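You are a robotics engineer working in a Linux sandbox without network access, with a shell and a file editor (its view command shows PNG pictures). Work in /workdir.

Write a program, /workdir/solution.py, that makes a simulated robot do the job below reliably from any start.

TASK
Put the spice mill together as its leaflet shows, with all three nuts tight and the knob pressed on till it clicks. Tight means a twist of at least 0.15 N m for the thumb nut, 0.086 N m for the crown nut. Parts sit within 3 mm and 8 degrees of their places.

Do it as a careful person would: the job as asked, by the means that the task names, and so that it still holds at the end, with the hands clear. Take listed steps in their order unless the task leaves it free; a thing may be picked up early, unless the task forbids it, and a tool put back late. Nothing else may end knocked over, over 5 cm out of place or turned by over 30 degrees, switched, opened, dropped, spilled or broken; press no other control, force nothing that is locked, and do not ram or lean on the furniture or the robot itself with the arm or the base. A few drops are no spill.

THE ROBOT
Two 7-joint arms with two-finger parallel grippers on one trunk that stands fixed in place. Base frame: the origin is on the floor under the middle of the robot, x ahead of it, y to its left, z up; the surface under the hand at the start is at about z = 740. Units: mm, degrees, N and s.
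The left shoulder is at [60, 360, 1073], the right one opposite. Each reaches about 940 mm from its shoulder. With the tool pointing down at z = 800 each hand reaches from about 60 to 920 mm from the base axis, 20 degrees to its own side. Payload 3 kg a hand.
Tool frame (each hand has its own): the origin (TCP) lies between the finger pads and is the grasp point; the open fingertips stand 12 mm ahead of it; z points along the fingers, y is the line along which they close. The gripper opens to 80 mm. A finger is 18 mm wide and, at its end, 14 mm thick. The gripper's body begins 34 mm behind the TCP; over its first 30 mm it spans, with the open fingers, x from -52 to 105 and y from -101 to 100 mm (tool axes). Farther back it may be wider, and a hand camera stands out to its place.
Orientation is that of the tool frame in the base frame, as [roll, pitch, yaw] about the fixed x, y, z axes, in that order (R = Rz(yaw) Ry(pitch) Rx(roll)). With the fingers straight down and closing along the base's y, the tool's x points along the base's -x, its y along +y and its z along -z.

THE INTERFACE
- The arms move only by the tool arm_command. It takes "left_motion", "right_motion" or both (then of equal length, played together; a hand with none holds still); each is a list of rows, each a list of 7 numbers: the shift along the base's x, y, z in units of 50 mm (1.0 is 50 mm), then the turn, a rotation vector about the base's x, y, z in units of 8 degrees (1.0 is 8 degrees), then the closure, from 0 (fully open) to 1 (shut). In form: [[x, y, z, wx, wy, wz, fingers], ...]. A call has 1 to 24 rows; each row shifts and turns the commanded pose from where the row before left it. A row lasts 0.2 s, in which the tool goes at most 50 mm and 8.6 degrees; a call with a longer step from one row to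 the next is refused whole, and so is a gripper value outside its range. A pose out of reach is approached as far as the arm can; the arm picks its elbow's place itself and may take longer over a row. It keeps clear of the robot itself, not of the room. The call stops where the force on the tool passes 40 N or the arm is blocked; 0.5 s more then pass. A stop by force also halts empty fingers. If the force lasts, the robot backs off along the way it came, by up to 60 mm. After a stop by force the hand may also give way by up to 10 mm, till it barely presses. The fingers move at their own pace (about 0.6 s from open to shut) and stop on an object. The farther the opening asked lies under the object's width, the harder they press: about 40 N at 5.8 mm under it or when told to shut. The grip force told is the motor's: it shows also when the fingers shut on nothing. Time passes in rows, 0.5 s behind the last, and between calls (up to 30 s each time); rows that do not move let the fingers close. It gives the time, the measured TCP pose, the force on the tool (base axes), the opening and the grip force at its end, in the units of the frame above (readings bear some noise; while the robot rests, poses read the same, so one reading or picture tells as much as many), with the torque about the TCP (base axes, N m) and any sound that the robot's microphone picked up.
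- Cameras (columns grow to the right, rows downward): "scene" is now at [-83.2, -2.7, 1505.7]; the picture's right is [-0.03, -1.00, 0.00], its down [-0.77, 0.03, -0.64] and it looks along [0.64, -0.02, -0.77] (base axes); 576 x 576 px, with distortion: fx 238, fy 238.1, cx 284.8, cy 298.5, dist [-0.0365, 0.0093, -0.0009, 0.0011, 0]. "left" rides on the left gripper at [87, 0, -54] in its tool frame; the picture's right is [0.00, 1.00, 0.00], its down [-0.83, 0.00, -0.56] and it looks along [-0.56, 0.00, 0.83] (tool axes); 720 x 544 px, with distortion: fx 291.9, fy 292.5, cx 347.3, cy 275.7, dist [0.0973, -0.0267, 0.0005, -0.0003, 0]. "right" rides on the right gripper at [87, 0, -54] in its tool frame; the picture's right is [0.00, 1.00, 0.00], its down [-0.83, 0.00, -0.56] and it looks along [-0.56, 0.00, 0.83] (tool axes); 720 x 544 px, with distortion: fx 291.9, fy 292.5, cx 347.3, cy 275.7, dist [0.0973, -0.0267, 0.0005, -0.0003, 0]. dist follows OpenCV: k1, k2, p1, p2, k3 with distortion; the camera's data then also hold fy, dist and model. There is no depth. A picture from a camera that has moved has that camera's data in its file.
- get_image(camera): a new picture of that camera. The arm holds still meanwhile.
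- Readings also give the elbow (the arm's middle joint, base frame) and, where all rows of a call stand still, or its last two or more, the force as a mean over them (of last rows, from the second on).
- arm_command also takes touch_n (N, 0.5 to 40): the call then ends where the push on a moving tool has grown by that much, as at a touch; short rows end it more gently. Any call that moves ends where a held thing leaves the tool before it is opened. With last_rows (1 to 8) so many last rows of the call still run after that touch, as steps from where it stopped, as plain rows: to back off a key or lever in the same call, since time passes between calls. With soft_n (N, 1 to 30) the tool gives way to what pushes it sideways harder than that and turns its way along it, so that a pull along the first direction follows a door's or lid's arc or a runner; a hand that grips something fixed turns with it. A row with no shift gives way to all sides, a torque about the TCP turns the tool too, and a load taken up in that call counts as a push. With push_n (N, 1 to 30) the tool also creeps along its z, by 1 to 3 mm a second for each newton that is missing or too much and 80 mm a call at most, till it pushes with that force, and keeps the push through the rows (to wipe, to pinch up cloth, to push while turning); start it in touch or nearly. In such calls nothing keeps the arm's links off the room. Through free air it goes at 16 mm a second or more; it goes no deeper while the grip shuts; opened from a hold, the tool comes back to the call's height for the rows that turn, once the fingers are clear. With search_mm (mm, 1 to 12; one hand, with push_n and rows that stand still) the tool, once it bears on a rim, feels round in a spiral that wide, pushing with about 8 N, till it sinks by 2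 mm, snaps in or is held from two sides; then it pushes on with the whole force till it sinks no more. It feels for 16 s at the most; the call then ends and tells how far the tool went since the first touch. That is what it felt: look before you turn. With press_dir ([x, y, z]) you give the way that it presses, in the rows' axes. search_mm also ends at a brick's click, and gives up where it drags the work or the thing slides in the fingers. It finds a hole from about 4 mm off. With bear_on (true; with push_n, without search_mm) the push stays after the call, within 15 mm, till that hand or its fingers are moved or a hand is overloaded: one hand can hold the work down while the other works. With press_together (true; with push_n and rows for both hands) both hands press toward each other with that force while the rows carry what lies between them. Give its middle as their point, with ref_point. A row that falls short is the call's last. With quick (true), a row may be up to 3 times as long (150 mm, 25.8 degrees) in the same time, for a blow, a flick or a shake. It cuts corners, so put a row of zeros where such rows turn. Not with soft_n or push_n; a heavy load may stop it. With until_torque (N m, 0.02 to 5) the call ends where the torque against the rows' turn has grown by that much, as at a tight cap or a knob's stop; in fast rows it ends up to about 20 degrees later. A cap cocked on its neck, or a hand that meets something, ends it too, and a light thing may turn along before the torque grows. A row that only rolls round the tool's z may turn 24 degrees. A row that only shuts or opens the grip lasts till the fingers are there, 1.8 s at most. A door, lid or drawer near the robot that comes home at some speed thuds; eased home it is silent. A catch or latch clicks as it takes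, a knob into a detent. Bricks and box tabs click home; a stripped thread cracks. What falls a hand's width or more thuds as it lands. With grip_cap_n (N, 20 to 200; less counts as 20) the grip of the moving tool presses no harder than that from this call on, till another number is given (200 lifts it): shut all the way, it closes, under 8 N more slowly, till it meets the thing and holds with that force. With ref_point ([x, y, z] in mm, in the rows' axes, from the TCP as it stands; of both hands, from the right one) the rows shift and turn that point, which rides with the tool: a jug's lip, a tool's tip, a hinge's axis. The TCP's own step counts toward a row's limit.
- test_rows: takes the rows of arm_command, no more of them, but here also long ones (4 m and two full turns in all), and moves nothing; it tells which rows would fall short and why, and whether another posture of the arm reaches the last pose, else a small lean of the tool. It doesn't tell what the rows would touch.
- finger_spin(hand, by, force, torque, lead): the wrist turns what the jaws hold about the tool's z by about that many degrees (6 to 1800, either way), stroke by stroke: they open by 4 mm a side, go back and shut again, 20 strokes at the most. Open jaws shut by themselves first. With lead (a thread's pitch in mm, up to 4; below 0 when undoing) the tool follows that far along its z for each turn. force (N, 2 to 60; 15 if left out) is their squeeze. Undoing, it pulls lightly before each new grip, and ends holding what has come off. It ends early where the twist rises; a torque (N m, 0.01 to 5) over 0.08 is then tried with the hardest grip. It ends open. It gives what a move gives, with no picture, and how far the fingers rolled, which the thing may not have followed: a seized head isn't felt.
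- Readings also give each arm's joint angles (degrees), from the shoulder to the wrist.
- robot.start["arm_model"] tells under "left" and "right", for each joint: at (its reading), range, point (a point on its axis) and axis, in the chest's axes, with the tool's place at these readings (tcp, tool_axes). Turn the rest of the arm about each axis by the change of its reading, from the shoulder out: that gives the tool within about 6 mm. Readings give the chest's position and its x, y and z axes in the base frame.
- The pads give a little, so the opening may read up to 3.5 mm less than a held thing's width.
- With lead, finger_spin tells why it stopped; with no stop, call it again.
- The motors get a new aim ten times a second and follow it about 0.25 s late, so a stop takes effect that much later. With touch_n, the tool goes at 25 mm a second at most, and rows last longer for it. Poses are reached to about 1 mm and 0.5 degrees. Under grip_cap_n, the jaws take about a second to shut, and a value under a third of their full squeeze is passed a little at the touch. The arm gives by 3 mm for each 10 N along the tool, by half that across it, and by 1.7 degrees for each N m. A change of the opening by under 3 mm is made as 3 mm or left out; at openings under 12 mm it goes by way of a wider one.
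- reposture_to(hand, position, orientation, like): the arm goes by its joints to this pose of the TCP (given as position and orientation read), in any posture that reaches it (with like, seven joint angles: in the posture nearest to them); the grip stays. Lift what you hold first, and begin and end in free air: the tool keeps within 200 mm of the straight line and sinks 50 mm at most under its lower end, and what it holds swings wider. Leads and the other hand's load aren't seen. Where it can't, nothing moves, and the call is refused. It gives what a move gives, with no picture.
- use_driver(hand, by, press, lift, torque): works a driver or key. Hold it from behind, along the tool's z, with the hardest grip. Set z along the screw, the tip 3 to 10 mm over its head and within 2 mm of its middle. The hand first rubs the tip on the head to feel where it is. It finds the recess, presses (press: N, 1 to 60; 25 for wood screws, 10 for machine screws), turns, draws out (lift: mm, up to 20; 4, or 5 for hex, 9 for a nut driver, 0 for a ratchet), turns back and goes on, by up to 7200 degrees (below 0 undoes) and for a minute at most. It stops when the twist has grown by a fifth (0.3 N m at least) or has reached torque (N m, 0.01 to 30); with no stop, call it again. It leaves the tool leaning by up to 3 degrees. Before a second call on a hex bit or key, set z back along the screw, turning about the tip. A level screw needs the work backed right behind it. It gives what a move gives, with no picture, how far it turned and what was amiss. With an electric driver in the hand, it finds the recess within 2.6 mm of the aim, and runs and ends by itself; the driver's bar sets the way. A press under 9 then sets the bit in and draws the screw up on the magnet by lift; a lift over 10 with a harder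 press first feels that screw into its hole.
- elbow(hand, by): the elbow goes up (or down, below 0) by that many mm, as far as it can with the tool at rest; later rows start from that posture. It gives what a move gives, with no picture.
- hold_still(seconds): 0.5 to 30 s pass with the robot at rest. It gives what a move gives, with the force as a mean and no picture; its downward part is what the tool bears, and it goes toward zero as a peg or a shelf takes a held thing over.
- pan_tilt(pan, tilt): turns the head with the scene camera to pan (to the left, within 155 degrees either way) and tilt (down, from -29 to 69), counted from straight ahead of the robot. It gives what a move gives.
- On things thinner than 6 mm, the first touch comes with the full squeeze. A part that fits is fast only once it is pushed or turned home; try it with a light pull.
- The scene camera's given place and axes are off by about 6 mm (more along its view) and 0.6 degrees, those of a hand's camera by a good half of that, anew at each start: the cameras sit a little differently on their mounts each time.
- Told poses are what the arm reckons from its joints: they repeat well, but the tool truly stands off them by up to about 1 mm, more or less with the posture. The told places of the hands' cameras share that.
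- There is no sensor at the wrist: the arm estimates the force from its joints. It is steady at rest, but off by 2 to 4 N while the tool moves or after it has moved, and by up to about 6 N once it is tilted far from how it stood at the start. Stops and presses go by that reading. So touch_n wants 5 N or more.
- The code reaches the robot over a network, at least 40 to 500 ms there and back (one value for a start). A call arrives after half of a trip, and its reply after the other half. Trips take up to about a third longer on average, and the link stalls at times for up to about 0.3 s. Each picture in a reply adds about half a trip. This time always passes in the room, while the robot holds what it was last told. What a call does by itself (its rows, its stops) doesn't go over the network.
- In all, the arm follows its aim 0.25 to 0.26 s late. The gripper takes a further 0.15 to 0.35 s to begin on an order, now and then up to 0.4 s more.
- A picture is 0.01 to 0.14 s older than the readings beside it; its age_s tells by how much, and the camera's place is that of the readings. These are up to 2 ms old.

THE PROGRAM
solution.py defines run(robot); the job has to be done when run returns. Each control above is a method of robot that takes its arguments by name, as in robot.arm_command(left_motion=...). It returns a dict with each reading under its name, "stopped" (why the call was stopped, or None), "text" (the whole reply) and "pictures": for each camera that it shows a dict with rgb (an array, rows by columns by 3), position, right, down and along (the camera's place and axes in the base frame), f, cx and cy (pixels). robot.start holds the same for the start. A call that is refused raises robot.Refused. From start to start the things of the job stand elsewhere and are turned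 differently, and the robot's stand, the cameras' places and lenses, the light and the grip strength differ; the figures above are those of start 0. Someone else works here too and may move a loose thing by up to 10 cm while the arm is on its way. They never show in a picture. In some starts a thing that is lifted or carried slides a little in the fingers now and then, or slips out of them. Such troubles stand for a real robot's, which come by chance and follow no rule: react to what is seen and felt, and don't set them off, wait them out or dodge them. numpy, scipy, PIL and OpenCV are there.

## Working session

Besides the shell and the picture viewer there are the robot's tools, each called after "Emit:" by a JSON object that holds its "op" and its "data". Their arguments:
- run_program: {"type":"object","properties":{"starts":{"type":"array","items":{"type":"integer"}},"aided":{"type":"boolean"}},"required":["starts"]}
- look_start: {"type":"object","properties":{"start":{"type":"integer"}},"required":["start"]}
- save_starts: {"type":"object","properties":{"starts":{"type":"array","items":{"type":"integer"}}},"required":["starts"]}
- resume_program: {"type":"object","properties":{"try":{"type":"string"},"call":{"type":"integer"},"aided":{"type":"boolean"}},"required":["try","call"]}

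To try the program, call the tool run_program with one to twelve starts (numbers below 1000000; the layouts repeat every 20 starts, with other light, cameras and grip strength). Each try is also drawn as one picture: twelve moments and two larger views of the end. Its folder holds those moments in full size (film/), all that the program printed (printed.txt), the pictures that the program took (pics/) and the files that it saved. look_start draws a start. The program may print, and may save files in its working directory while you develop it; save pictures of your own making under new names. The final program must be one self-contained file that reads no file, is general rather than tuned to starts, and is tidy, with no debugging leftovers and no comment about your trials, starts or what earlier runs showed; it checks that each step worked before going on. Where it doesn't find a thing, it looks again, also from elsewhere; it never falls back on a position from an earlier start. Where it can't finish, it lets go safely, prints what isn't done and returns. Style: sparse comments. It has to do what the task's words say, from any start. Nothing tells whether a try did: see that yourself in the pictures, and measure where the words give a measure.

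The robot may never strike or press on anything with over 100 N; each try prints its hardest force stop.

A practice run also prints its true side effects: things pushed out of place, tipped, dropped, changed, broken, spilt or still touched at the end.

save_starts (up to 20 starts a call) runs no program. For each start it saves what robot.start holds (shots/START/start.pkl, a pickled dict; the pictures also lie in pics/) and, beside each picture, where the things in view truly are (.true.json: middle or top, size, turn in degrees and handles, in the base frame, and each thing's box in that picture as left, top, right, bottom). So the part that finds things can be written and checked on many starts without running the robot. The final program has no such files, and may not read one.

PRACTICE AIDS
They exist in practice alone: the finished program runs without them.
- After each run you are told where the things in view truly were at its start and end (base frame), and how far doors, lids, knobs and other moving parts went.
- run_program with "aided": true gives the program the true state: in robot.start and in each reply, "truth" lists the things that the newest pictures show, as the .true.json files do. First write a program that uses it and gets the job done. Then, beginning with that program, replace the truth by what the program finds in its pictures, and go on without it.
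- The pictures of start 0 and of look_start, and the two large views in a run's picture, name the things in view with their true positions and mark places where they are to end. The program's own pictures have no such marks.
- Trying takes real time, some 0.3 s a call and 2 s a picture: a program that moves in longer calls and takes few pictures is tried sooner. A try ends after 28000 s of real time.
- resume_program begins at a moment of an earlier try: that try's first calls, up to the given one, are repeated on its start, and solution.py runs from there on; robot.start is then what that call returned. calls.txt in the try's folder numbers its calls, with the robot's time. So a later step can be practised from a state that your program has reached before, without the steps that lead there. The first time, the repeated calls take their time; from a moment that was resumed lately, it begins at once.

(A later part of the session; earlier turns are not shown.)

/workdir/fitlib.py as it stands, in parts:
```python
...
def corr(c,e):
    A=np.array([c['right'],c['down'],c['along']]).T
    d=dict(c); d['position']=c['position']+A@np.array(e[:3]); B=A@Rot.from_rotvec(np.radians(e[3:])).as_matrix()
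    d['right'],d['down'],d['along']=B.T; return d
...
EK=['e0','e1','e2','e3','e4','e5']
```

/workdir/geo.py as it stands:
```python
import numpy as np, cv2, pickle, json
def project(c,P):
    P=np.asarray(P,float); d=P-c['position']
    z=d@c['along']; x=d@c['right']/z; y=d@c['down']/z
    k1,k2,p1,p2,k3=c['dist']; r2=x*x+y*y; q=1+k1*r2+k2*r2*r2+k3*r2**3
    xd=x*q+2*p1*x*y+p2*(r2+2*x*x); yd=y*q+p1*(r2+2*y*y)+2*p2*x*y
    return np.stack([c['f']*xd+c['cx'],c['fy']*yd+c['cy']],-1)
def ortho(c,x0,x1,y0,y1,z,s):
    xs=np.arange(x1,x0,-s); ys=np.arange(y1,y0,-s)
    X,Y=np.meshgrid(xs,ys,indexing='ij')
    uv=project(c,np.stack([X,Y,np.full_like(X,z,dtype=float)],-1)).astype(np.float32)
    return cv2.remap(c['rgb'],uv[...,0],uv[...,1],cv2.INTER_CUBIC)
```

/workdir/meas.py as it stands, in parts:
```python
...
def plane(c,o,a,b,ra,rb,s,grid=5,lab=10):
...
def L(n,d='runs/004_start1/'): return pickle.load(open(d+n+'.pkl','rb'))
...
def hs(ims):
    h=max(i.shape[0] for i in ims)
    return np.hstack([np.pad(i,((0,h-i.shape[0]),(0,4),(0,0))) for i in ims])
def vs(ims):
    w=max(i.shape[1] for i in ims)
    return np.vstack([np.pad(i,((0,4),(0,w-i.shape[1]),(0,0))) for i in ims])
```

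Emit:
{"op": "run_program", "data": {"starts": [1]}}

```text
start 1: the program ran to its end; ended at 53 s after 42 calls; force stops 0; side effects: none; picture: runs/005_start1/film.png
truly, at the start (base frame, mm): spice mill box middle [659.0, 31.0, 788.0], turned -90.0 degrees; mill drawer middle [722.0, -292.0, 760.0], turned 179.0 degrees; mill spindle middle [516.0, 177.0, 798.0], turned -80.0 degrees; cone burr middle [418.0, 260.0, 750.0], turned -86.0 degrees; ring burr middle [688.0, 185.0, 748.0], turned -155.0 degrees; brass spacer middle [472.0, -27.0, 750.0], turned -97.0 degrees; mill hopper middle [698.0, 337.0, 761.0], turned -98.0 degrees; nylon washer middle [744.0, -98.0, 742.0], turned 147.0 degrees; copper collar middle [427.0, -102.0, 744.0], turned -162.0 degrees; mill crank middle [559.0, -123.0, 750.0], turned -176.0 degrees; thumb nut middle [538.0, -68.0, 747.0], turned 145.0 degrees; thumb nut middle [686.0, -113.0, 747.0], turned 161.0 degrees; crown nut middle [643.0, -163.0, 749.0], turned 8.0 degrees; crank knob middle [623.0, -283.0, 753.0], turned 119.0 degrees; spindle block middle [516.0, 177.0, 751.0], turned -80.0 degrees; spice mill leaflet middle [909.0, 40.0, 873.0], turned -90.0 degrees
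truly, at the end (base frame, mm): spice mill box middle [659.0, 31.0, 788.0], turned -90.0 degrees; mill drawer middle [722.0, -292.0, 760.0], turned 179.0 degrees; mill spindle middle [516.0, 177.0, 798.0], turned -80.0 degrees; cone burr middle [418.0, 260.0, 750.0], turned -86.0 degrees; ring burr middle [688.0, 185.0, 748.0], turned -155.0 degrees; brass spacer middle [472.0, -27.0, 750.0], turned -97.0 degrees; mill hopper middle [698.0, 337.0, 761.0], turned -98.0 degrees; nylon washer middle [744.0, -98.0, 742.0], turned 147.0 degrees; copper collar middle [427.0, -102.0, 744.0], turned -162.0 degrees; mill crank middle [559.0, -123.0, 750.0], turned -176.0 degrees; thumb nut middle [538.0, -68.0, 747.0], turned 145.0 degrees; thumb nut middle [686.0, -113.0, 747.0], turned 161.0 degrees; crown nut middle [643.0, -163.0, 749.0], turned 8.0 degrees; crank knob middle [623.0, -283.0, 753.0], turned 119.0 degrees; spindle block middle [516.0, 177.0, 751.0], turned -80.0 degrees; orange dot key middle [620.0, -415.0, 749.0], turned -90.0 degrees
 [0. 0. 0.] [-2.2, -0.9, -1.3] 15.8
0.6 [0. 0. 0.] [0. 0. 0.] [-2.2, -0.9, -1.3] 15.8
-0.6 [0. 0. 0.] [0. 0. 0.] [-2.2, -0.8, -1.3] 15.8
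1 [ 0.9  0.7 -0.1] [0. 0. 0.] [-2.8, -0.6, -2.3] 15.8
-1 [-1.1 -0.9  0.4] [0. 0. 0.] [-1.6, -1.8, -1.8] 15.8
0 [ 0.   0.  -0.2] [0. 0. 0.] [-1.5, -1.8, -1.8] 15.8
0 [0. 0. 0.] [0. 0. 0.] [-1.5, -1.8, -1.8] 15.8
0.15 [0. 0. 0.] [0. 0. 0.] [-1.5, -1.8, -1.7] 15.8
0.15 [0. 0. 0.] [0. 0. 0.] [-1.6, -1.8, -1.7] 15.8
50 [49.8 50.4 -0.2] [ 0.2 -0.1  0.2] [-0.19 -0.11  7.7 ] [0.2, -1.0, 0.3]
-50 [-50.2 -50.2  -0.7] [0.2 0.2 0.2] [ 0.23 -0.39 -8.2 ] [0.4, 0.9, 0.0]
50 [50.  50.4 -0.3] [ 0.  -0.1  0.1] [-0.21  0.19  8.2 ] [-2.0, 0.0, 0.5]
-50 [-50.3 -51.    0.3] [ 0.1  0.2 -0.1] [ 0.11 -0.09 -7.7 ] [1.3, -0.6, -0.3]
50 [49.9 50.5  0.2] [0. 0. 0.] [-0.01  0.1   7.8 ] [-1.5, -0.9, -0.6]
-50 [-49.5 -50.2   0. ] [0.1 0.1 0. ] [ 0.11 -0.09 -8.1 ] [-2.8, 0.5, 0.6]
time_s: 52.8
left_position: [450.1, 450.0, 1050.0]
left_orientation: [-179.9, 0.1, 179.9]
left_contact_force: [-0.1, -0.4, 0.7]
left_mean force: [-0.1, -0.4, 0.7]
left_ft_torque: [0.0, -0.09, 0.02]
left_grip_width: 80.1
left_grip_force: 0.0
left_joint angles: [-21.4, -24.7, 8.0, 147.1, 4.1, 57.3, -16.4]
left_elbow: [10.3, 327.9, 1394.0]
right_position: [550.8, -119.3, 1000.4]
right_orientation: [-179.9, 0.3, 179.9]
right_contact_force: [-2.8, 0.5, 0.6]
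right_mean force: [-2.85, 0.45, 0.61]
right_ft_torque: [0.14, -0.2, 0.05]
right_grip_width: 15.8
right_grip_force: 0.1
right_joint angles: [17.0, 4.4, 9.3, 124.3, -1.3, 51.2, 27.2]
right_elbow: [157.2, -316.0, 1381.9]
chest position: [-0.0, -0.1, 1073.2]
chest axes: [[1.0, 0.0, 0.0], [0.0, 1.0, 0.0], [0.0, 0.0, 1.0]]
head pan, tilt: [0.8, 57.5]
dict_keys(['stopped', 'text', 'time_s', 'left_position', 'left_orientation', 'left_contact_force', 'left_mean force', 'left_ft_torque', 'left_grip_width', 'left_grip_force', 'left_joint angles', 'left_elbow', 'right_position', 'right_orientation', 'right_contact_force', 'right_mean force', 'right_ft_torque', 'right_grip_width', 'right_grip_force', 'right_joint angles', 'right_elbow', 'chest position', 'chest axes', 'head pan, tilt', 'pictures'])
{'stopped': None, 'text': 'right hand would fall short: row 1 (row 1: the arm is stretched; short by 142.0 mm and 0.0 degrees; no clear posture reaches the last pose from here)', 'right hand would fall short': 'row 1 (row 1: the arm is stretched; short by 142.0 mm and 0.0 degrees; no clear posture reaches the last pose from here)', 'pictures': {}}
```

```bash
cd /workdir; sed -n 10,24p runs/005_start1/printed.txt; python3 -c "
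from meas import *
from fitlib import corr,EK
pb=pickle.load(open('p_box.pkl','rb')); e=[pb[k] for k in EK]
d='runs/005_start1/'
o=[550,-120,1000]
a=plane(corr(L('h4',d),e),o,[1,0,0],[0,0,1],(-130,90),(-25,260),.36,grid=10,lab=20)
b=plane(corr(L('h1',d),e),o,[1,0,0],[0,0,1],(-125,125),(-25,260),.36,grid=10,lab=20)
c=plane(corr(L('h2',d),e),o,[1,0,0],[0,0,1],(-45,45),(-20,50),.14)
f=plane(corr(L('h3',d),e),[550,-100,1000],[1,0,0],[0,0,1],(-45,45),(-20,50),.14)
cv2.imwrite('pics/a.png',vs([hs([a,b]),hs([c,f])]))
"
```

```text
0.3 [-0.1 -0.1  0. ] [0. 0. 0.] [-0.4, -0.2, -0.4] 15.8
0.3 [0.8 0.6 0.5] [0. 0. 0.] [-2.5, -0.9, -1.4] 15.8
0.3 [ 0.2 -0.1  0.2] [0. 0. 0.] [-2.3, -0.8, -1.2] 15.8
-0.3 [-0.1  0.   0. ] [0. 0. 0.] [-2.2, -0.8, -1.2] 15.8
-0.3 [0.1 0.  0. ] [0. 0. 0.] [-2.2, -0.9, -1.3] 15.8
0.6 [0. 0. 0.] [0. 0. 0.] [-2.2, -0.9, -1.3] 15.8
-0.6 [0. 0. 0.] [0. 0. 0.] [-2.2, -0.8, -1.3] 15.8
1 [ 0.9  0.7 -0.1] [0. 0. 0.] [-2.8, -0.6, -2.3] 15.8
-1 [-1.1 -0.9  0.4] [0. 0. 0.] [-1.6, -1.8, -1.8] 15.8
0 [ 0.   0.  -0.2] [0. 0. 0.] [-1.5, -1.8, -1.8] 15.8
0 [0. 0. 0.] [0. 0. 0.] [-1.5, -1.8, -1.8] 15.8
0.15 [0. 0. 0.] [0. 0. 0.] [-1.5, -1.8, -1.7] 15.8
0.15 [0. 0. 0.] [0. 0. 0.] [-1.6, -1.8, -1.7] 15.8
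50 [49.8 50.4 -0.2] [ 0.2 -0.1  0.2] [-0.19 -0.11  7.7 ] [0.2, -1.0, 0.3]
-50 [-50.2 -50.2  -0.7] [0.2 0.2 0.2] [ 0.23 -0.39 -8.2 ] [0.4, 0.9, 0.0]
```

View /workdir/pics/a.png

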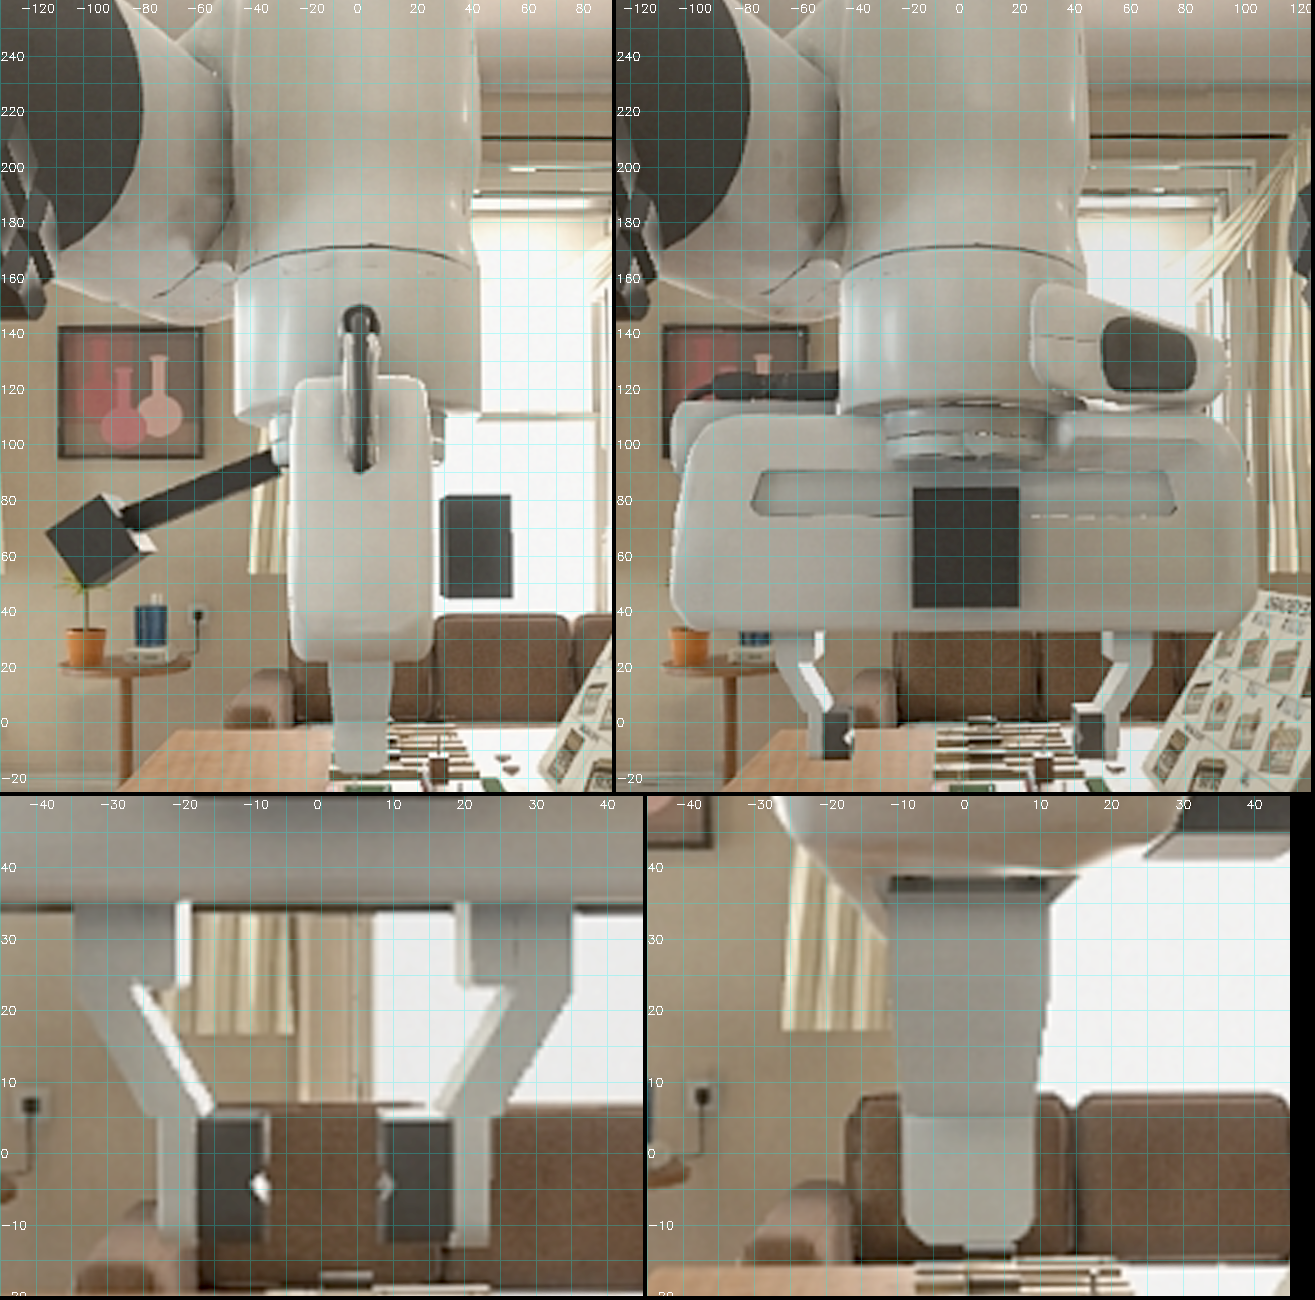

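```bash
cd /workdir
cat > src/a_shapes.py <<'E'
"""Assembles the spice mill in the order of its leaflet. Units: mm, degrees, N."""
import itertools

import cv2
import numpy as np
from scipy.optimize import linear_sum_assignment
from scipy.spatial.transform import Rotation

TABLE = 740.0
UP = np.array([0.0, 0.0, 1.0])


class Failed(Exception):
    """A step did not work."""


# ---------------------------------------------------------------- poses

def frame(position=(0, 0, 0), rotation=None):
    pose = np.eye(4)
    pose[:3, 3] = position
    if rotation is not None:
        pose[:3, :3] = rotation
    return pose


def shift(x=0.0, y=0.0, z=0.0):
    return frame((x, y, z))


def turn(x=0.0, y=0.0, z=0.0):
    return frame(rotation=Rotation.from_rotvec([x, y, z], degrees=True).as_matrix())


def standing(x, y, yaw=0.0, height=0.0):
    return shift(x, y, TABLE + height) @ turn(z=yaw)


def inverse(pose):
    return frame(-pose[:3, :3].T @ pose[:3, 3], pose[:3, :3].T)


def apply(pose, points):
    return np.asarray(points, float) @ pose[:3, :3].T + pose[:3, 3]


def spot(pose):
    return pose[:3, 3].copy()


def bearing(vector):
    return float(np.degrees(np.arctan2(vector[1], vector[0])))


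def yaw_of(pose):
    return bearing(pose[:3, 0])


def tilt_of(pose):
    return float(np.degrees(np.arccos(np.clip(pose[2, 2], -1, 1))))


def heading(angle):
    return np.array([np.cos(np.radians(angle)), np.sin(np.radians(angle)), 0.0])


def wrap(angle, period=360.0):
    return (angle + period / 2) % period - period / 2


def norm(vector):
    return float(np.linalg.norm(vector))


def apart(a, b):
    return norm(a[:2, 3] - b[:2, 3])


def rotation_between(a, b):
    return Rotation.from_matrix(b[:3, :3] @ a[:3, :3].T).as_rotvec(degrees=True)


def tool_at(position, yaw, pitch=0.0):
    """The camera looks toward yaw; a positive pitch swings the fingers that way too."""
    return frame(position) @ turn(z=yaw) @ turn(y=180 - pitch)


# ---------------------------------------------------------------- shapes

class Block:
    def __init__(self, x0, x1, y0, y1, z0, z1):
        self.low, self.high = np.sort([[x0, y0, z0], [x1, y1, z1]], axis=0).astype(float)

    def distance(self, points):
        out = np.maximum(self.low - points, points - self.high)
        return np.linalg.norm(np.maximum(out, 0), axis=-1) + np.minimum(out.max(-1), 0)

    def skin(self, step):
        lines = [np.linspace(a, b, int(np.ceil((b - a) / step)) + 1) for a, b in zip(self.low, self.high)]
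        points = np.stack(np.meshgrid(*lines), -1).reshape(-1, 3)
        return points[self.distance(points) > -0.01]


class Round:
    def __init__(self, z0, z1, r0, r1=None, at=(0, 0), outline=False):
        self.z0, self.z1, self.r0, self.r1 = z0, z1, r0, r0 if r1 is None else r1
        self.at, self.outline = np.array(at, float), outline

    def distance(self, points):
        z = points[..., 2]
        radial = np.linalg.norm(points[..., :2] - self.at, axis=-1) - np.interp(z, [self.z0, self.z1], [self.r0, self.r1])
        axial = np.maximum(self.z0 - z, z - self.z1)
        return np.hypot(np.maximum(radial, 0), np.maximum(axial, 0)) + np.minimum(np.maximum(radial, axial), 0)

    def skin(self, step):
        shares = np.linspace(0, 1, int(np.ceil((self.z1 - self.z0) / step)) + 1)
        rings = [(self.r0 + (self.r1 - self.r0) * s, self.z0 + (self.z1 - self.z0) * s) for s in shares]
        return np.vstack([circle(r, z, max(6, int(6.3 * r / step)), self.at)[:, :3] for r, z in rings])

    def silhouette(self, eye):
        away = eye[:2] - self.at
        slope = (self.r1 - self.r0) / (self.z1 - self.z0)
        cosine = (self.r0 + slope * (eye[2] - self.z0)) / max(norm(away), 1e-6)
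        if abs(cosine) > 0.95:
            return []
        sides = [heading(bearing(away) + s * np.degrees(np.arccos(cosine)))[:2] for s in (1, -1)]
        count = int(np.clip((self.z1 - self.z0) / 1.5, 3, 14))
        return [line([*(self.at + u * self.r0), self.z0], [*(self.at + u * self.r1), self.z1], count) for u in sides]


def line(a, b, count=10):
    """Edge samples, each a point and its tangent."""
    a, b = np.array(a, float), np.array(b, float)
    shares = (np.arange(count)[:, None] + 0.75) / (count + 0.5)
    return np.hstack([a + (b - a) * shares, np.tile((b - a) / norm(b - a), (count, 1))])


def circle(radius, z, count=32, at=(0, 0)):
    a = np.linspace(0, 2 * np.pi, count, endpoint=False)
    return np.column_stack([at[0] + radius * np.cos(a), at[1] + radius * np.sin(a), z + 0 * a, -np.sin(a), np.cos(a), 0 * a])


def chain(corners, z, step):
    return np.vstack([line([*a, z], [*b, z], max(3, int(norm(np.subtract(a, b)) / step)))
                      for a, b in zip(corners, corners[1:])])


def rectangle(x0, x1, y0, y1, z, step):
    return chain([(x0, y0), (x1, y0), (x1, y1), (x0, y1), (x0, y0)], z, step)


def both_ends(edges):
    return np.vstack([edges, edges * [-1, -1, 1, -1, -1, 1]])


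class Shape:
    """Solids for hiding and collisions, edges for fitting; period is its symmetry about z (0: round)."""

    def __init__(self, solids, edges=(), voids=(), period=0):
        self.solids, self.voids, self.period = solids, voids, period
        self.edges = np.vstack(edges) if len(edges) else np.zeros((0, 6))
        self.skin = np.vstack([s.skin(8) for s in solids])
        self.height = self.skin[:, 2].max()
        self.radius = np.linalg.norm(self.skin[:, :2], axis=1).max()

    def distance(self, points):
        distance = np.min([s.distance(points) for s in self.solids], axis=0)
        for void in self.voids:
            distance = np.maximum(distance, -void.distance(points))
        return distance

    def contour(self, eye):
        sides = [e for s in self.solids if isinstance(s, Round) and s.outline for e in s.silhouette(eye)]
        return np.vstack([self.edges] + sides)


def bored(height, radius, bore, extra=()):
    return Shape([Round(0, height, radius, outline=height > 10)],
                 [circle(radius - 0.15, height, 36), circle(bore, height, 24), *extra], [Round(-1, height + 1, bore)])


LID = 78.0
BUSH = 64.0
TIP = 152.0
STUDS = ((58.3, -58.3), (-58.3, 58.3))
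CRANK_THROW = 72.0

SHAPES = {
    'box': Shape(
        [Block(-85, 85, -85, 85, 0, 8), Block(-69, 69, -69, 69, 8, 70), Block(-76, 76, -76, 76, 70, LID)]
        + [Round(LID, 96, 3, at=s, outline=True) for s in STUDS],
        [rectangle(-76, 76, -76, 76, LID, 6), rectangle(-85, 85, -85, 85, 8, 14),
         both_ends(chain([(-23.1, 4.2), (-23.1, 23.1), (23.1, 23.1), (23.1, 4.2)], LID, 3)),
         both_ends(chain([(23.1, 4.2), (29.2, 4.2), (29.2, -4.2), (23.1, -4.2)], LID, 2)),
         circle(7.5, BUSH, 20), circle(4.5, BUSH, 14)],
        [Block(-23.1, 23.1, -23.1, 23.1, 70, 80), Block(-29.2, 29.2, -4.2, 4.2, 70, 80),
         Block(-17, 17, -17, 17, 60, 72), Block(-30.3, 30.3, -70, 36, 8, 48)], period=180),
    'drawer': Shape(
        [Block(-29, 29, 0, 100, 0, 35), Block(-32, 32, -8, 0, 0, 39.5), Block(-9, 9, -29, -8, 10, 28)],
        [chain([(29, 2), (29, 100), (-29, 100), (-29, 2)], 35, 4), rectangle(-25, 25, 4, 96, 35, 5),
         chain([(32, 0), (32, -8), (-32, -8), (-32, 0)], 39.5, 3)],
        [Block(-25, 25, 4, 96, 4, 40)], period=360),
    'block': Shape([Block(-30, 30, -30, 30, 0, 22)], [rectangle(-30, 30, -30, 30, 22, 4)], period=90),
    'spindle': Shape(
        [Round(0, 16, 4.2, outline=True), Round(16, 18, 7.5), Round(18, 84, 4.5, outline=True),
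         Block(-3.2, 3.2, -3.2, 3.2, 84, 92), Round(92, 103, 2.9, outline=True)],
        [circle(7.5, 18, 24)], period=90),
    'cone': Shape([Round(0, 6, 14.9), Round(6, 20, 14.9, 11.5, outline=True)],
                  [circle(11.5, 20, 36), circle(4.75, 20, 24), circle(14.9, 0, 20)], [Round(-1, 21, 4.75)]),
    'ring': Shape(
        [Round(0, 16, 22.3), Block(-28.1, 28.1, -3.55, 3.55, 0, 8)],
        [circle(22.2, 16, 44), circle(16.65, 16, 36),
         both_ends(chain([(22.5, 3.55), (28.1, 3.55), (28.1, -3.55), (22.5, -3.55)], 7.8, 1.2))],
        [Round(-1, 17, 16.65)], period=180),
    'spacer': bored(20, 8, 4.7),
    'hopper': Shape(
        [Round(0, 3, 34), Round(3, 34, 26, 43.6), Block(-93.4, 93.4, -10.9, 10.9, 0, 3.4),
         Block(-40, 40, -6, 6, 30, 36), Round(30, 42, 10.5)],
        [circle(43.6, 34.2, 44), circle(40.5, 34.2, 36), circle(10.5, 41.8, 24), circle(4.85, 41.8, 20),
         both_ends(chain([(46, 10.9), (93.4, 10.9), (93.4, -10.9), (46, -10.9)], 3.4, 3.5)),
         both_ends(circle(3.9, 3.4, 12, (82.5, 0))),
         both_ends(line((13, 6, 36), (38, 6, 36), 7)), both_ends(line((13, -6, 36), (38, -6, 36), 7))],
        [Round(3, 34.1, 23, 40.5)], period=180),
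    'thumb nut': Shape([Round(0, 4, 6), Round(4, 14, 12.4, outline=True)], [circle(12.3, 14, 36), circle(3, 14, 20)]),
    'washer': bored(5, 11, 4.7),
    'collar': bored(8, 18.8, 4.75),
    'crank': Shape(
        [Block(-10, 82, -9, 9, 0, 8), Round(8, 20, 3, at=(CRANK_THROW, 0), outline=True)],
        [rectangle(-10, 82, -9, 9, 7.8, 2.5), rectangle(-3.5, 3.5, -3.5, 3.5, 8, 1.4)], period=360),
    'crown nut': Shape([Round(0, 12, 11.4, outline=True), Round(12, 16, 10.5, 8.5), Round(16, 19, 8.5, 3)],
                       [circle(11.3, 12, 40), circle(11.4, 0, 24)]),
    'knob': Shape(
        [Round(0, 14, 9.5, outline=True), Round(14, 19, 9.5, 13, outline=True),
         Round(19, 29, 13, outline=True), Round(29, 34, 13, 8, outline=True)],
        [circle(9.5, 0, 20), circle(9.5, 14, 20), circle(13, 29, 24), circle(8, 34, 20)]),
}


def hand_shape(width):
    """The gripper in its tool frame: z runs along the fingers."""
    w = width / 2
    fingers = [b for s in (1, -1) for b in (
        Block(-9, 9, s * w, s * (w + 14), -5, 12), Block(-9.5, 9.5, s * (w + 9), s * (w + 21), -15, -5),
        Block(-10.5, 10.5, s * (w + 12), s * (w + 27), -34, -15))]
    return Shape(fingers + [
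        Block(-21, 21, -101, 101, -105, -34), Block(-53, -21, -17, 17, -82, -43), Block(21, 75, -6, 6, -97, -70),
        Block(73, 110, -16, 16, -84, -47), Round(-250, -105, 47)])
E
cat > src/b_vision.py <<'E'


# ---------------------------------------------------------------- fitting shapes to pictures

MARCH = np.concatenate([[1.0, 1.8, 2.8, 4.0], np.arange(6.0, 130.0, 3.0)])


class View:
    """One picture. mount corrects the told camera pose; hiders are (shape, pose) that stand in the way."""

    def __init__(self, picture, mount=np.eye(4), hiders=()):
        self.picture, self.hiders = picture, list(hiders)
        self.told = frame(picture['position'], np.column_stack([picture['right'], picture['down'], picture['along']]))
        self.pose = self.told @ mount
        self.size = np.array(picture['rgb'].shape[1::-1])
        self.image = cv2.GaussianBlur(np.log(picture['rgb'].astype(np.float32) + 25), (0, 0), 0.7)
        self.floor = 0.025 + 2 * float(np.median(np.linalg.norm(np.diff(self.image[::4], axis=1), axis=2)))
        self.tensors = {}

    def pixels(self, points):
        p = (points - self.pose[:3, 3]) @ self.pose[:3, :3]
        depth = np.maximum(p[..., 2], 1.0)
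        x, y = np.clip(p[..., 0] / depth, -1.7, 1.7), np.clip(p[..., 1] / depth, -1.4, 1.4)
        k1, k2, p1, p2, k3 = self.picture['dist']
        r2 = x * x + y * y
        r = np.minimum(r2, 2.6)
        radial = 1 + r * (k1 + r * (k2 + r * k3))
        u = self.picture['f'] * (x * radial + 2 * p1 * x * y + p2 * (r2 + 2 * x * x)) + self.picture['cx']
        v = self.picture['fy'] * (y * radial + p1 * (r2 + 2 * y * y) + 2 * p2 * x * y) + self.picture['cy']
        return np.stack([u, v], -1)

    def within(self, pixels):
        return ((pixels > 4) & (pixels < self.size - 5)).all(-1)

    def sample(self, pixels, image=None):
        image = self.image if image is None else image
        flat = pixels.reshape(-1, 2).astype(np.float32)
        padded = np.resize(flat, (-(-len(flat) // 512) * 512, 2)).reshape(-1, 512, 2)
        values = cv2.remap(image, padded, None, cv2.INTER_LINEAR, borderMode=cv2.BORDER_REPLICATE)
        return values.reshape(-1, image.shape[2])[:len(flat)].reshape(*pixels.shape[:-1], image.shape[2])

    def scale(self, point):
        """Millimetres per pixel at a point."""
        return max(float((point - spot(self.pose)) @ self.pose[:3, 2]), 30.0) / self.picture['f']

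    def sees(self, points, own=None):
        eye = spot(self.pose)
        rays = eye - points
        length = np.linalg.norm(rays, axis=1, keepdims=True)
        rays = rays / length
        seen = self.within(self.pixels(points))
        if own is not None:
            shape, pose = own
            seen &= shape.distance(apply(inverse(pose), points[:, None] + MARCH[:, None] * rays[:, None])).min(1) > -0.45
        shares = np.linspace(0, 1, 70)[:, None]
        for shape, pose in self.hiders:
            local, local_eye = apply(inverse(pose), points), apply(inverse(pose), eye)
            way = (local_eye - local) / length
            near = np.clip(-(local * way).sum(1, keepdims=True) - shape.radius - abs(shape.height), 1.5, None)
            far = np.minimum(near + 2 * shape.radius + 2 * abs(shape.height), length - 32)
            steps = near[:, None] + shares * np.maximum(far - near, 0)[:, None]
            seen &= shape.distance(local[:, None] + steps * way[:, None]).min(1) > 0.3
        return seen

    def edges(self, shape, pose):
        """The shape's edge samples that show in this picture, in the shape's frame."""
        edges = shape.contour(apply(inverse(pose), spot(self.pose)))
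        return edges[self.sees(apply(pose, edges[:, :3]), (shape, pose))]

    def normals(self, points, tangents):
        pixels = self.pixels(points)
        along = self.pixels(points + 0.1 * tangents) - pixels
        along /= np.linalg.norm(along, axis=-1, keepdims=True) + 1e-9
        return pixels, np.stack([-along[..., 1], along[..., 0]], -1)

    def strength(self, pixels, normals, blur):
        """From 0 to 1: how clearly an edge with these normals runs through these pixels."""
        if blur not in self.tensors:
            gx, gy = (cv2.Sobel(self.image, cv2.CV_32F, *order, scale=0.125) for order in ((1, 0), (0, 1)))
            tensor = np.dstack([(gx * gx).sum(2), (gx * gy).sum(2), (gy * gy).sum(2)])
            self.tensors[blur] = cv2.GaussianBlur(tensor, (0, 0), blur)
        xx, xy, yy = np.moveaxis(self.sample(pixels, self.tensors[blur]), -1, 0)
        across = xx * normals[..., 0] ** 2 + 2 * xy * normals[..., 0] * normals[..., 1] + yy * normals[..., 1] ** 2
        across, along = np.sqrt(np.maximum(across, 0)), np.sqrt(np.maximum(xx + yy - across, 0))
        return np.maximum(across - along, 0) / (across + 2 * self.floor) * self.within(pixels)

    def snap(self, pixels, normals, reach):
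        """The offset along each normal to the nearest clear edge, and a weight for it."""
        offsets = np.arange(-reach - 1, reach + 1.01, 0.5)
        along = normals[:, None, ::-1] * [1, -1]
        track = pixels[:, None] + offsets[:, None] * normals[:, None]
        profile = sum(self.sample(track + k * along) for k in (-1, 0, 1)) / 3
        slope, offsets = np.linalg.norm(profile[:, 2:] - profile[:, :-2], axis=2), offsets[1:-1]
        peak = (slope[:, 1:-1] >= slope[:, :-2]) & (slope[:, 1:-1] >= slope[:, 2:])
        best = np.argmax(peak * slope[:, 1:-1] * np.exp(-0.5 * (offsets[1:-1] / (0.7 * reach)) ** 2), 1)
        rows = np.arange(len(best))
        a, b, c = (slope[rows, best + k] for k in range(3))
        found = offsets[best + 1] + 0.5 * np.clip(0.5 * (a - c) / (a - 2 * b + c - 1e-9), -1, 1)
        return found, peak[rows, best] * np.clip((b - 0.5 * self.floor) / (1.5 * self.floor), 0, 1)


def rate(views, shape, pose, moves, blur):
    """The edge score of the shape after each of the moves, which are poses in its own frame."""
    total, count = np.zeros(len(moves)), 0
    poses = pose @ np.asarray(moves)
    for view in views:
        edges = view.edges(shape, pose)
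        if len(edges) < 8:
            continue
        points = edges[:, :3] @ poses[:, :3, :3].transpose(0, 2, 1) + poses[:, None, :3, 3]
        tangents = edges[:, 3:] @ poses[:, :3, :3].transpose(0, 2, 1)
        total += view.strength(*view.normals(points, tangents), blur).sum(1)
        count += len(edges)
    return total / max(count, 40)


def sweep(views, shape, pose, reach, step, yaws=(0,), axes=np.eye(3)[:2]):
    """The best pose on a grid along two axes and over the yaws, with its score."""
    offsets = np.arange(-np.floor(reach / step), np.floor(reach / step) + 1) * step
    grid = np.array([a * axes[0] + b * axes[1] for a in offsets for b in offsets if np.hypot(a, b) <= reach + step / 2])
    blur = round(float(np.clip(0.5 * step / min(v.scale(spot(pose)) for v in views), 0.6, 4)) * 2) / 2
    best = (-1.0, pose)
    for yaw in yaws:
        start = turn(z=yaw) @ frame(rotation=pose[:3, :3])
        start[:3, 3] = pose[:3, 3]
        moves = np.tile(np.eye(4), (len(grid), 1, 1))
        moves[:, :3, 3] = grid @ start[:3, :3]
        scores = rate(views, shape, start, moves, blur)
        if scores.max() > best[0]:
            best = (float(scores.max()), start @ moves[scores.argmax()])
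    return best[1], best[0]


FLAT = (20, 20, 0.01, 0.01, 0.01, 20)


def refine(views, shape, pose, spread=FLAT, axes=np.eye(3), pivot=(0, 0, 0), reaches=(3, 2, 1.5, 1.5), mount=False):
    """Fits the pose to the edges. spread holds the prior's three shifts and turns along axes; with mount, the
    camera's seat is fitted too. Returns the pose and the share of the edge samples that found their edge."""
    weight = 1 / np.square([*spread] + ([3, 3, 3, 0.4, 0.4, 0.4] if mount else []))
    total, support = np.zeros(len(weight)), 0.0
    for reach in reaches:
        centre = apply(pose, pivot)
        rows, gaps, trust = [], [], []
        for view in views:
            edges = view.edges(shape, pose)
            if not len(edges):
                continue
            points = apply(pose, edges[:, :3])
            pixels, normals = view.normals(points, edges[:, 3:] @ pose[:3, :3].T)
            found, clear = view.snap(pixels, normals, reach)
            pull = np.column_stack([((view.pixels(points + 0.1 * e) - pixels) * normals).sum(1) * 10 for e in np.eye(3)])
            row = [pull @ axes, np.radians(np.cross(points - centre, pull)) @ axes]
            if mount:
                row += [-pull @ view.pose[:3, :3], -np.radians(np.cross(points - spot(view.pose), pull)) @ view.pose[:3, :3]]
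            rows.append(np.hstack(row))
            gaps.append(found)
            trust.append(clear)
        if sum(map(len, rows)) < 12:
            return pose, 0.0
        rows, gaps, trust = np.vstack(rows), np.concatenate(gaps), np.concatenate(trust)
        step = np.zeros(len(weight))
        for _ in range(6):
            w = trust / (1 + ((gaps - rows @ step) / (reach / 3)) ** 2)
            step = np.linalg.solve(rows.T @ (rows * w[:, None]) + np.diag(weight), rows.T @ (w * gaps) - weight * total)
        total += step
        support = float((trust * (abs(gaps - rows @ step) < 0.9)).sum() / max(len(trust), 30))
        pose = frame(centre + axes @ step[:3]) @ turn(*(axes @ step[3:6])) @ frame(-centre) @ pose
        if mount:
            for view in views:
                view.pose = view.pose @ frame(step[6:9]) @ turn(*step[9:])
    return pose, support
E
cat > src/c_arm.py <<'E'


# ---------------------------------------------------------------- one arm

SHOULDERS = {'left': np.array([60.0, 360.0, 1073.0]), 'right': np.array([60.0, -360.0, 1073.0])}
CAMERA = np.array([87.0, 0.0, -54.0])
OPEN = 80.0


class Arm:
    def __init__(self, robot, side):
        self.robot, self.side = robot, side
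        self.sign = 1 if side == 'left' else -1
        self.shoulder = SHOULDERS[side]
        self.reading = robot.start
        self.aim = self.pose
        self.opening = OPEN
        self.mount = np.eye(4)
        self.stopped = None

    @property
    def pose(self):
        rotation = Rotation.from_euler('xyz', self.reading[self.side + '_orientation'], degrees=True)
        return frame(self.reading[self.side + '_position'], rotation.as_matrix())

    @property
    def force(self):
        return np.array(self.reading[self.side + '_contact_force'], float)

    @property
    def torque(self):
        return np.array(self.reading[self.side + '_ft_torque'], float)

    @property
    def width(self):
        return float(self.reading[self.side + '_grip_width'])

    def wrist_angle(self, pose):
        """The turn of the last joint, about; it ranges from -209 to 119."""
        wrist = spot(pose) - 150 * pose[:3, 2]
        return wrap(self.sign * (bearing(pose[:3, 1]) - 90 - bearing(wrist - self.shoulder)) + 45) - 45

    def stretch(self, pose):
        """The distance from shoulder to wrist, which can be 718 at the most."""
        along = pose[:3, 2]
        wrist = spot(pose) - 207 * along - self.shoulder
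        axial = wrist @ along
        return float(np.hypot(axial, norm(wrist - axial * along) - 88))

    def reaches(self, pose, margin=8.0):
        return 330 < self.stretch(pose) < 712 - margin and abs(self.wrist_angle(pose) + 45) < 160 - margin

    def call(self, name, **arguments):
        self.reading = getattr(self.robot, name)(**arguments)
        self.stopped = self.reading['stopped']
        return self.reading

    def play(self, poses, opening=None, **options):
        """Runs through the poses, a row each. Returns whether it got to the end."""
        if opening is not None:
            self.opening = float(np.clip(opening, 0, OPEN))
        for first in range(0, len(poses), 24):
            rows = []
            for pose in poses[first:first + 24]:
                step = [*((spot(pose) - spot(self.aim)) / 50), *(rotation_between(self.aim, pose) / 8)]
                rows.append([0.0 if abs(v) < 1e-6 else float(v) for v in step] + [1 - self.opening / OPEN])
                self.aim = pose
            self.call('arm_command', **{self.side + '_motion': rows}, **options)
            short = self.side + ' hand out of reach' in self.reading['text']
            if self.stopped or short or 'push_n' in options or 'soft_n' in options:
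                self.aim = self.pose
            if self.stopped or short:
                return False
        return True

    def way(self, start, goal, step=45.0):
        """Poses from start to goal in a straight line, the wrist turning the way that its joint allows."""
        yaws = [bearing(p[:3, 1]) - 90 for p in (start, goal)]
        swing = wrap(bearing(spot(goal) - self.shoulder) - bearing(spot(start) - self.shoulder))
        about = self.sign * (self.wrist_angle(goal) - self.wrist_angle(start)) + swing
        yaw = about + wrap(yaws[1] - yaws[0] - about)
        leans = [turn(z=-y) @ frame(rotation=p[:3, :3]) for y, p in zip(yaws, (start, goal))]
        lean = rotation_between(*leans)
        travel = spot(goal) - spot(start)
        count = int(max(1, np.ceil(norm(travel) / step), np.ceil((abs(yaw) + norm(lean)) / 8.2)))
        return [frame(spot(start) + travel * s) @ turn(z=yaws[0] + yaw * s) @ turn(*(lean * s)) @ leans[0]
                for s in np.arange(1, count + 1) / count]

    def move(self, *goals, step=45.0, opening=None, **options):
        poses, start = [], self.aim
        for goal in goals:
            poses += self.way(start, goal, step)
            start = goal
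        return self.play(poses, opening, **options)

    def slide(self, offset, **options):
        return self.move(frame(offset) @ self.aim, **options)

    def settle(self, goal, within=0.25, tries=5):
        """Works off what joint friction leaves of the way to goal, sideways and in the turn."""
        for _ in range(tries):
            gap, twist = spot(goal) - spot(self.pose), rotation_between(self.pose, goal)
            if norm(gap[:2]) < within and abs(gap[2]) < 0.8 and norm(twist) < 0.4:
                break
            twist = np.clip(twist, -2, 2) * (0.7 if norm(twist) > 0.25 else 0)
            aim = frame(spot(self.aim) + 0.8 * np.clip(gap, -3, 3)) @ turn(*twist) @ frame(rotation=self.aim[:3, :3])
            self.play([aim, aim])

    def grip(self, opening, **options):
        self.play([self.aim], opening, **options)
        for _ in range(3):
            width = self.width
            self.play([self.aim])
            if abs(self.width - width) < 0.3:
                break
        return self.width

    def view(self):
        picture = self.call('get_image', camera=self.side)['pictures'][self.side]
        return View(picture, self.mount, [(hand_shape(round(self.width)), self.pose)])
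E
cat > src/dev.py <<'E'


# ---------------- dev tail
import pickle, time, os
np.set_printoptions(precision=2, suppress=True, linewidth=200)
NAMES = {'spice mill box': 'box', 'mill drawer': 'drawer', 'mill spindle': 'spindle', 'cone burr': 'cone', 'ring burr': 'ring', 'brass spacer': 'spacer', 'mill hopper': 'hopper', 'nylon washer': 'washer', 'copper collar': 'collar', 'mill crank': 'crank', 'thumb nut': 'thumb nut', 'crown nut': 'crown nut', 'crank knob': 'knob', 'spindle block': 'block'}
def true_pose(t):
    n = NAMES[t['name']]; x, y, z = t['centre']; a = t['yaw']
    if n == 'drawer': return standing(x, y, a) @ shift(0, -35.5, 0)
    if n == 'crank': return standing(x, y, a) @ shift(-36, 0, 0)
    if n == 'hopper': return standing(x, y, a - 45)
    if n == 'spindle': return standing(x, y, a, 6)
    if n == 'knob' and t['tilt'] > 45: return standing(x, y, a, 13) @ turn(x=90) @ shift(z=-17)
    return standing(x, y, a)
def truths(things):
    return [(NAMES[t['name']], true_pose(t)) for t in things if t['name'] in NAMES]
def overlay(view, shape, pose, size=300, text=''):
    e = view.edges(shape, pose); allp = view.pixels(apply(pose, shape.skin))
    uv = view.pixels(apply(pose, e[:, :3])) if len(e) else np.zeros((0, 2))
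    mid = (allp.min(0) + allp.max(0)) / 2; half = min(max((allp.max(0) - allp.min(0)).max() / 2 + 14, 30), 330); s = size / 2 / half
    M = np.array([[-s, 0, size / 2 + s * mid[0]], [0, -s, size / 2 + s * mid[1]]])
    a = cv2.warpAffine(np.ascontiguousarray(view.picture['rgb'][..., ::-1]), M, (size, size), flags=cv2.INTER_CUBIC)
    a = np.clip((a / 255.) ** .8 * 255, 0, 255).astype(np.uint8)
    for u in uv @ M[:, :2].T + M[:, 2]: cv2.circle(a, (int(round(u[0])), int(round(u[1]))), 1, (255, 255, 0), -1)
    cv2.putText(a, text, (3, 14), 0, .45, (0, 255, 255), 1)
    return a
def sheet(ims, cols=5):
    ims = list(ims)
    while len(ims) % cols: ims.append(ims[0] * 0)
    return np.vstack([np.hstack(ims[i:i + cols]) for i in range(0, len(ims), cols)])
def fmt(p): return f'[{p[0,3]:.2f} {p[1,3]:.2f} {p[2,3]-TABLE:.2f} yaw {yaw_of(p):.2f} tilt {tilt_of(p):.2f}]'
def state(arm, tag=''):
    print(f'  {tag} t={arm.reading["time_s"]} {arm.side} p={spot(arm.pose)-[0,0,TABLE]} err={spot(arm.pose)-spot(arm.aim)} rot={rotation_between(arm.aim,arm.pose)} F={arm.force} T={arm.torque} w={arm.width} gf={arm.reading[arm.side+"_grip_force"]} stop={arm.stopped}', extra(arm.reading))
def extra(r):
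    return [l for l in r['text'].split('\n') if not l.startswith(('left_', 'right_', 'time_s', 'chest', 'head pan')) and 'joints allow' not in l and l != r['stopped']]
E
cat > lib.py <<'E'
import glob
for _f in sorted(glob.glob('/workdir/src/[a-z]_*.py'))+['/workdir/src/dev.py']:
    exec(compile(open(_f).read(),_f,'exec'))
E
cat > t1.py <<'E'
from lib import *
import json
T=truths(json.load(open('shots/1/pics/000_scene.true.json'))['things']+json.load(open('shots/1/pics/000_left.true.json'))['things'])
P=dict(T); P['thumb nut']=standing(538,-68); P['crank']=standing(518,-160,-173)@shift(-36)
def V(n,m=np.eye(4)):
    c=pickle.load(open(f'runs/004_start1/{n}.pkl','rb')); return View(c,m,[(hand_shape(80),frame(c['tcp'][0],c['tcp'][1]))])
t=time.time()
vs=[V(n) for n in ['box1','box2','box3']]
p,s=refine(vs,SHAPES['box'],P['box'],mount=True,reaches=(12,9,6,4,3,2,1.5,1.5))
m=inverse(vs[0].told)@vs[0].pose; print(fmt(p),s,spot(m),rotation_between(np.eye(4),m),time.time()-t)
pr=pickle.load(open('p_r.pkl','rb')); mr=frame([pr[f'e{i}'] for i in range(3)])@turn(*[pr[f'e{i}'] for i in range(3,6)])
ims=[overlay(vs[0],SHAPES['box'],p)]
for n,name,mm in [('hop1','hopper',m),('spin0','spindle',m),('spin0','block',m),('cone1','cone',m),('ring1','ring',m),('spac1','spacer',mr),('spac1','thumb nut',mr),('col1','collar',mr),('crank1','crank',mr),('crown1','crown nut',mr),('knob0','knob',mr),('knob2','knob',mr),('draw2','drawer',mr),('wash0','washer',mr)]:
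    t=time.time(); v=V(n,mm); sh=SHAPES[name]
    p,sc=sweep([v],sh,P[name],8,1.)
    p,s=refine([v],sh,p); print(name,fmt(p),fmt(P[name]),round(sc,2),round(s,2),round(time.time()-t,2))
    ims.append(overlay(v,sh,p,text=name))
cv2.imwrite('pics/a.png',sheet(ims))
E
python3 t1.py
```

```text
[657.79 31.23 -0.00 yaw -89.61 tilt 0.00] 0.8949071764945984 [-2.27  2.74 -2.43] [-0.19  0.17  0.15] 0.6329989433288574
hopper [697.57 336.47 0.00 yaw -142.58 tilt 0.00] [698.00 337.00 0.00 yaw -143.00 tilt 0.00] 0.51 0.81 0.14
spindle [515.77 177.15 6.00 yaw -79.98 tilt 0.00] [516.00 177.00 6.00 yaw -80.00 tilt 0.00] 0.38 0.74 0.07
block [514.80 176.88 -0.00 yaw -79.76 tilt 0.00] [516.00 177.00 0.00 yaw -80.00 tilt 0.00] 0.64 0.95 0.05
cone [417.28 260.47 0.00 yaw -86.06 tilt 0.00] [418.00 260.00 0.00 yaw -86.00 tilt 0.00] 0.47 0.83 0.07
ring [686.88 185.33 0.00 yaw -154.83 tilt 0.00] [688.00 185.00 0.00 yaw -155.00 tilt 0.00] 0.67 0.82 0.07
spacer [471.29 -26.31 -0.00 yaw -96.93 tilt 0.00] [472.00 -27.00 0.00 yaw -97.00 tilt 0.00] 0.53 0.69 0.06
thumb nut [537.22 -67.02 -0.00 yaw 0.02 tilt 0.00] [538.00 -68.00 0.00 yaw 0.00 tilt 0.00] 0.58 0.78 0.06
collar [425.69 -101.88 -0.00 yaw -162.09 tilt 0.00] [427.00 -102.00 0.00 yaw -162.00 tilt 0.00] 0.51 0.78 0.06
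crank [552.48 -155.05 -0.00 yaw -172.50 tilt 0.00] [553.73 -155.61 0.00 yaw -173.00 tilt 0.00] 0.49 0.64 0.08
crown nut [641.23 -163.29 -0.00 yaw 7.94 tilt 0.00] [643.00 -163.00 0.00 yaw 8.00 tilt 0.00] 0.42 0.68 0.06
knob [606.23 -297.27 13.00 yaw 114.45 tilt 90.00] [608.13 -291.24 13.00 yaw 119.00 tilt 90.00] 0.15 0.22 0.08
knob [602.72 -298.69 13.00 yaw 120.38 tilt 90.00] [608.13 -291.24 13.00 yaw 119.00 tilt 90.00] 0.13 0.16 0.08
drawer [721.24 -256.39 -0.00 yaw 179.47 tilt 0.00] [722.62 -256.51 0.00 yaw 179.00 tilt 0.00] 0.58 0.74 0.09
washer [741.73 -97.53 0.00 yaw 146.96 tilt 0.00] [744.00 -98.00 0.00 yaw 147.00 tilt 0.00] 0.66 0.92 0.06
```

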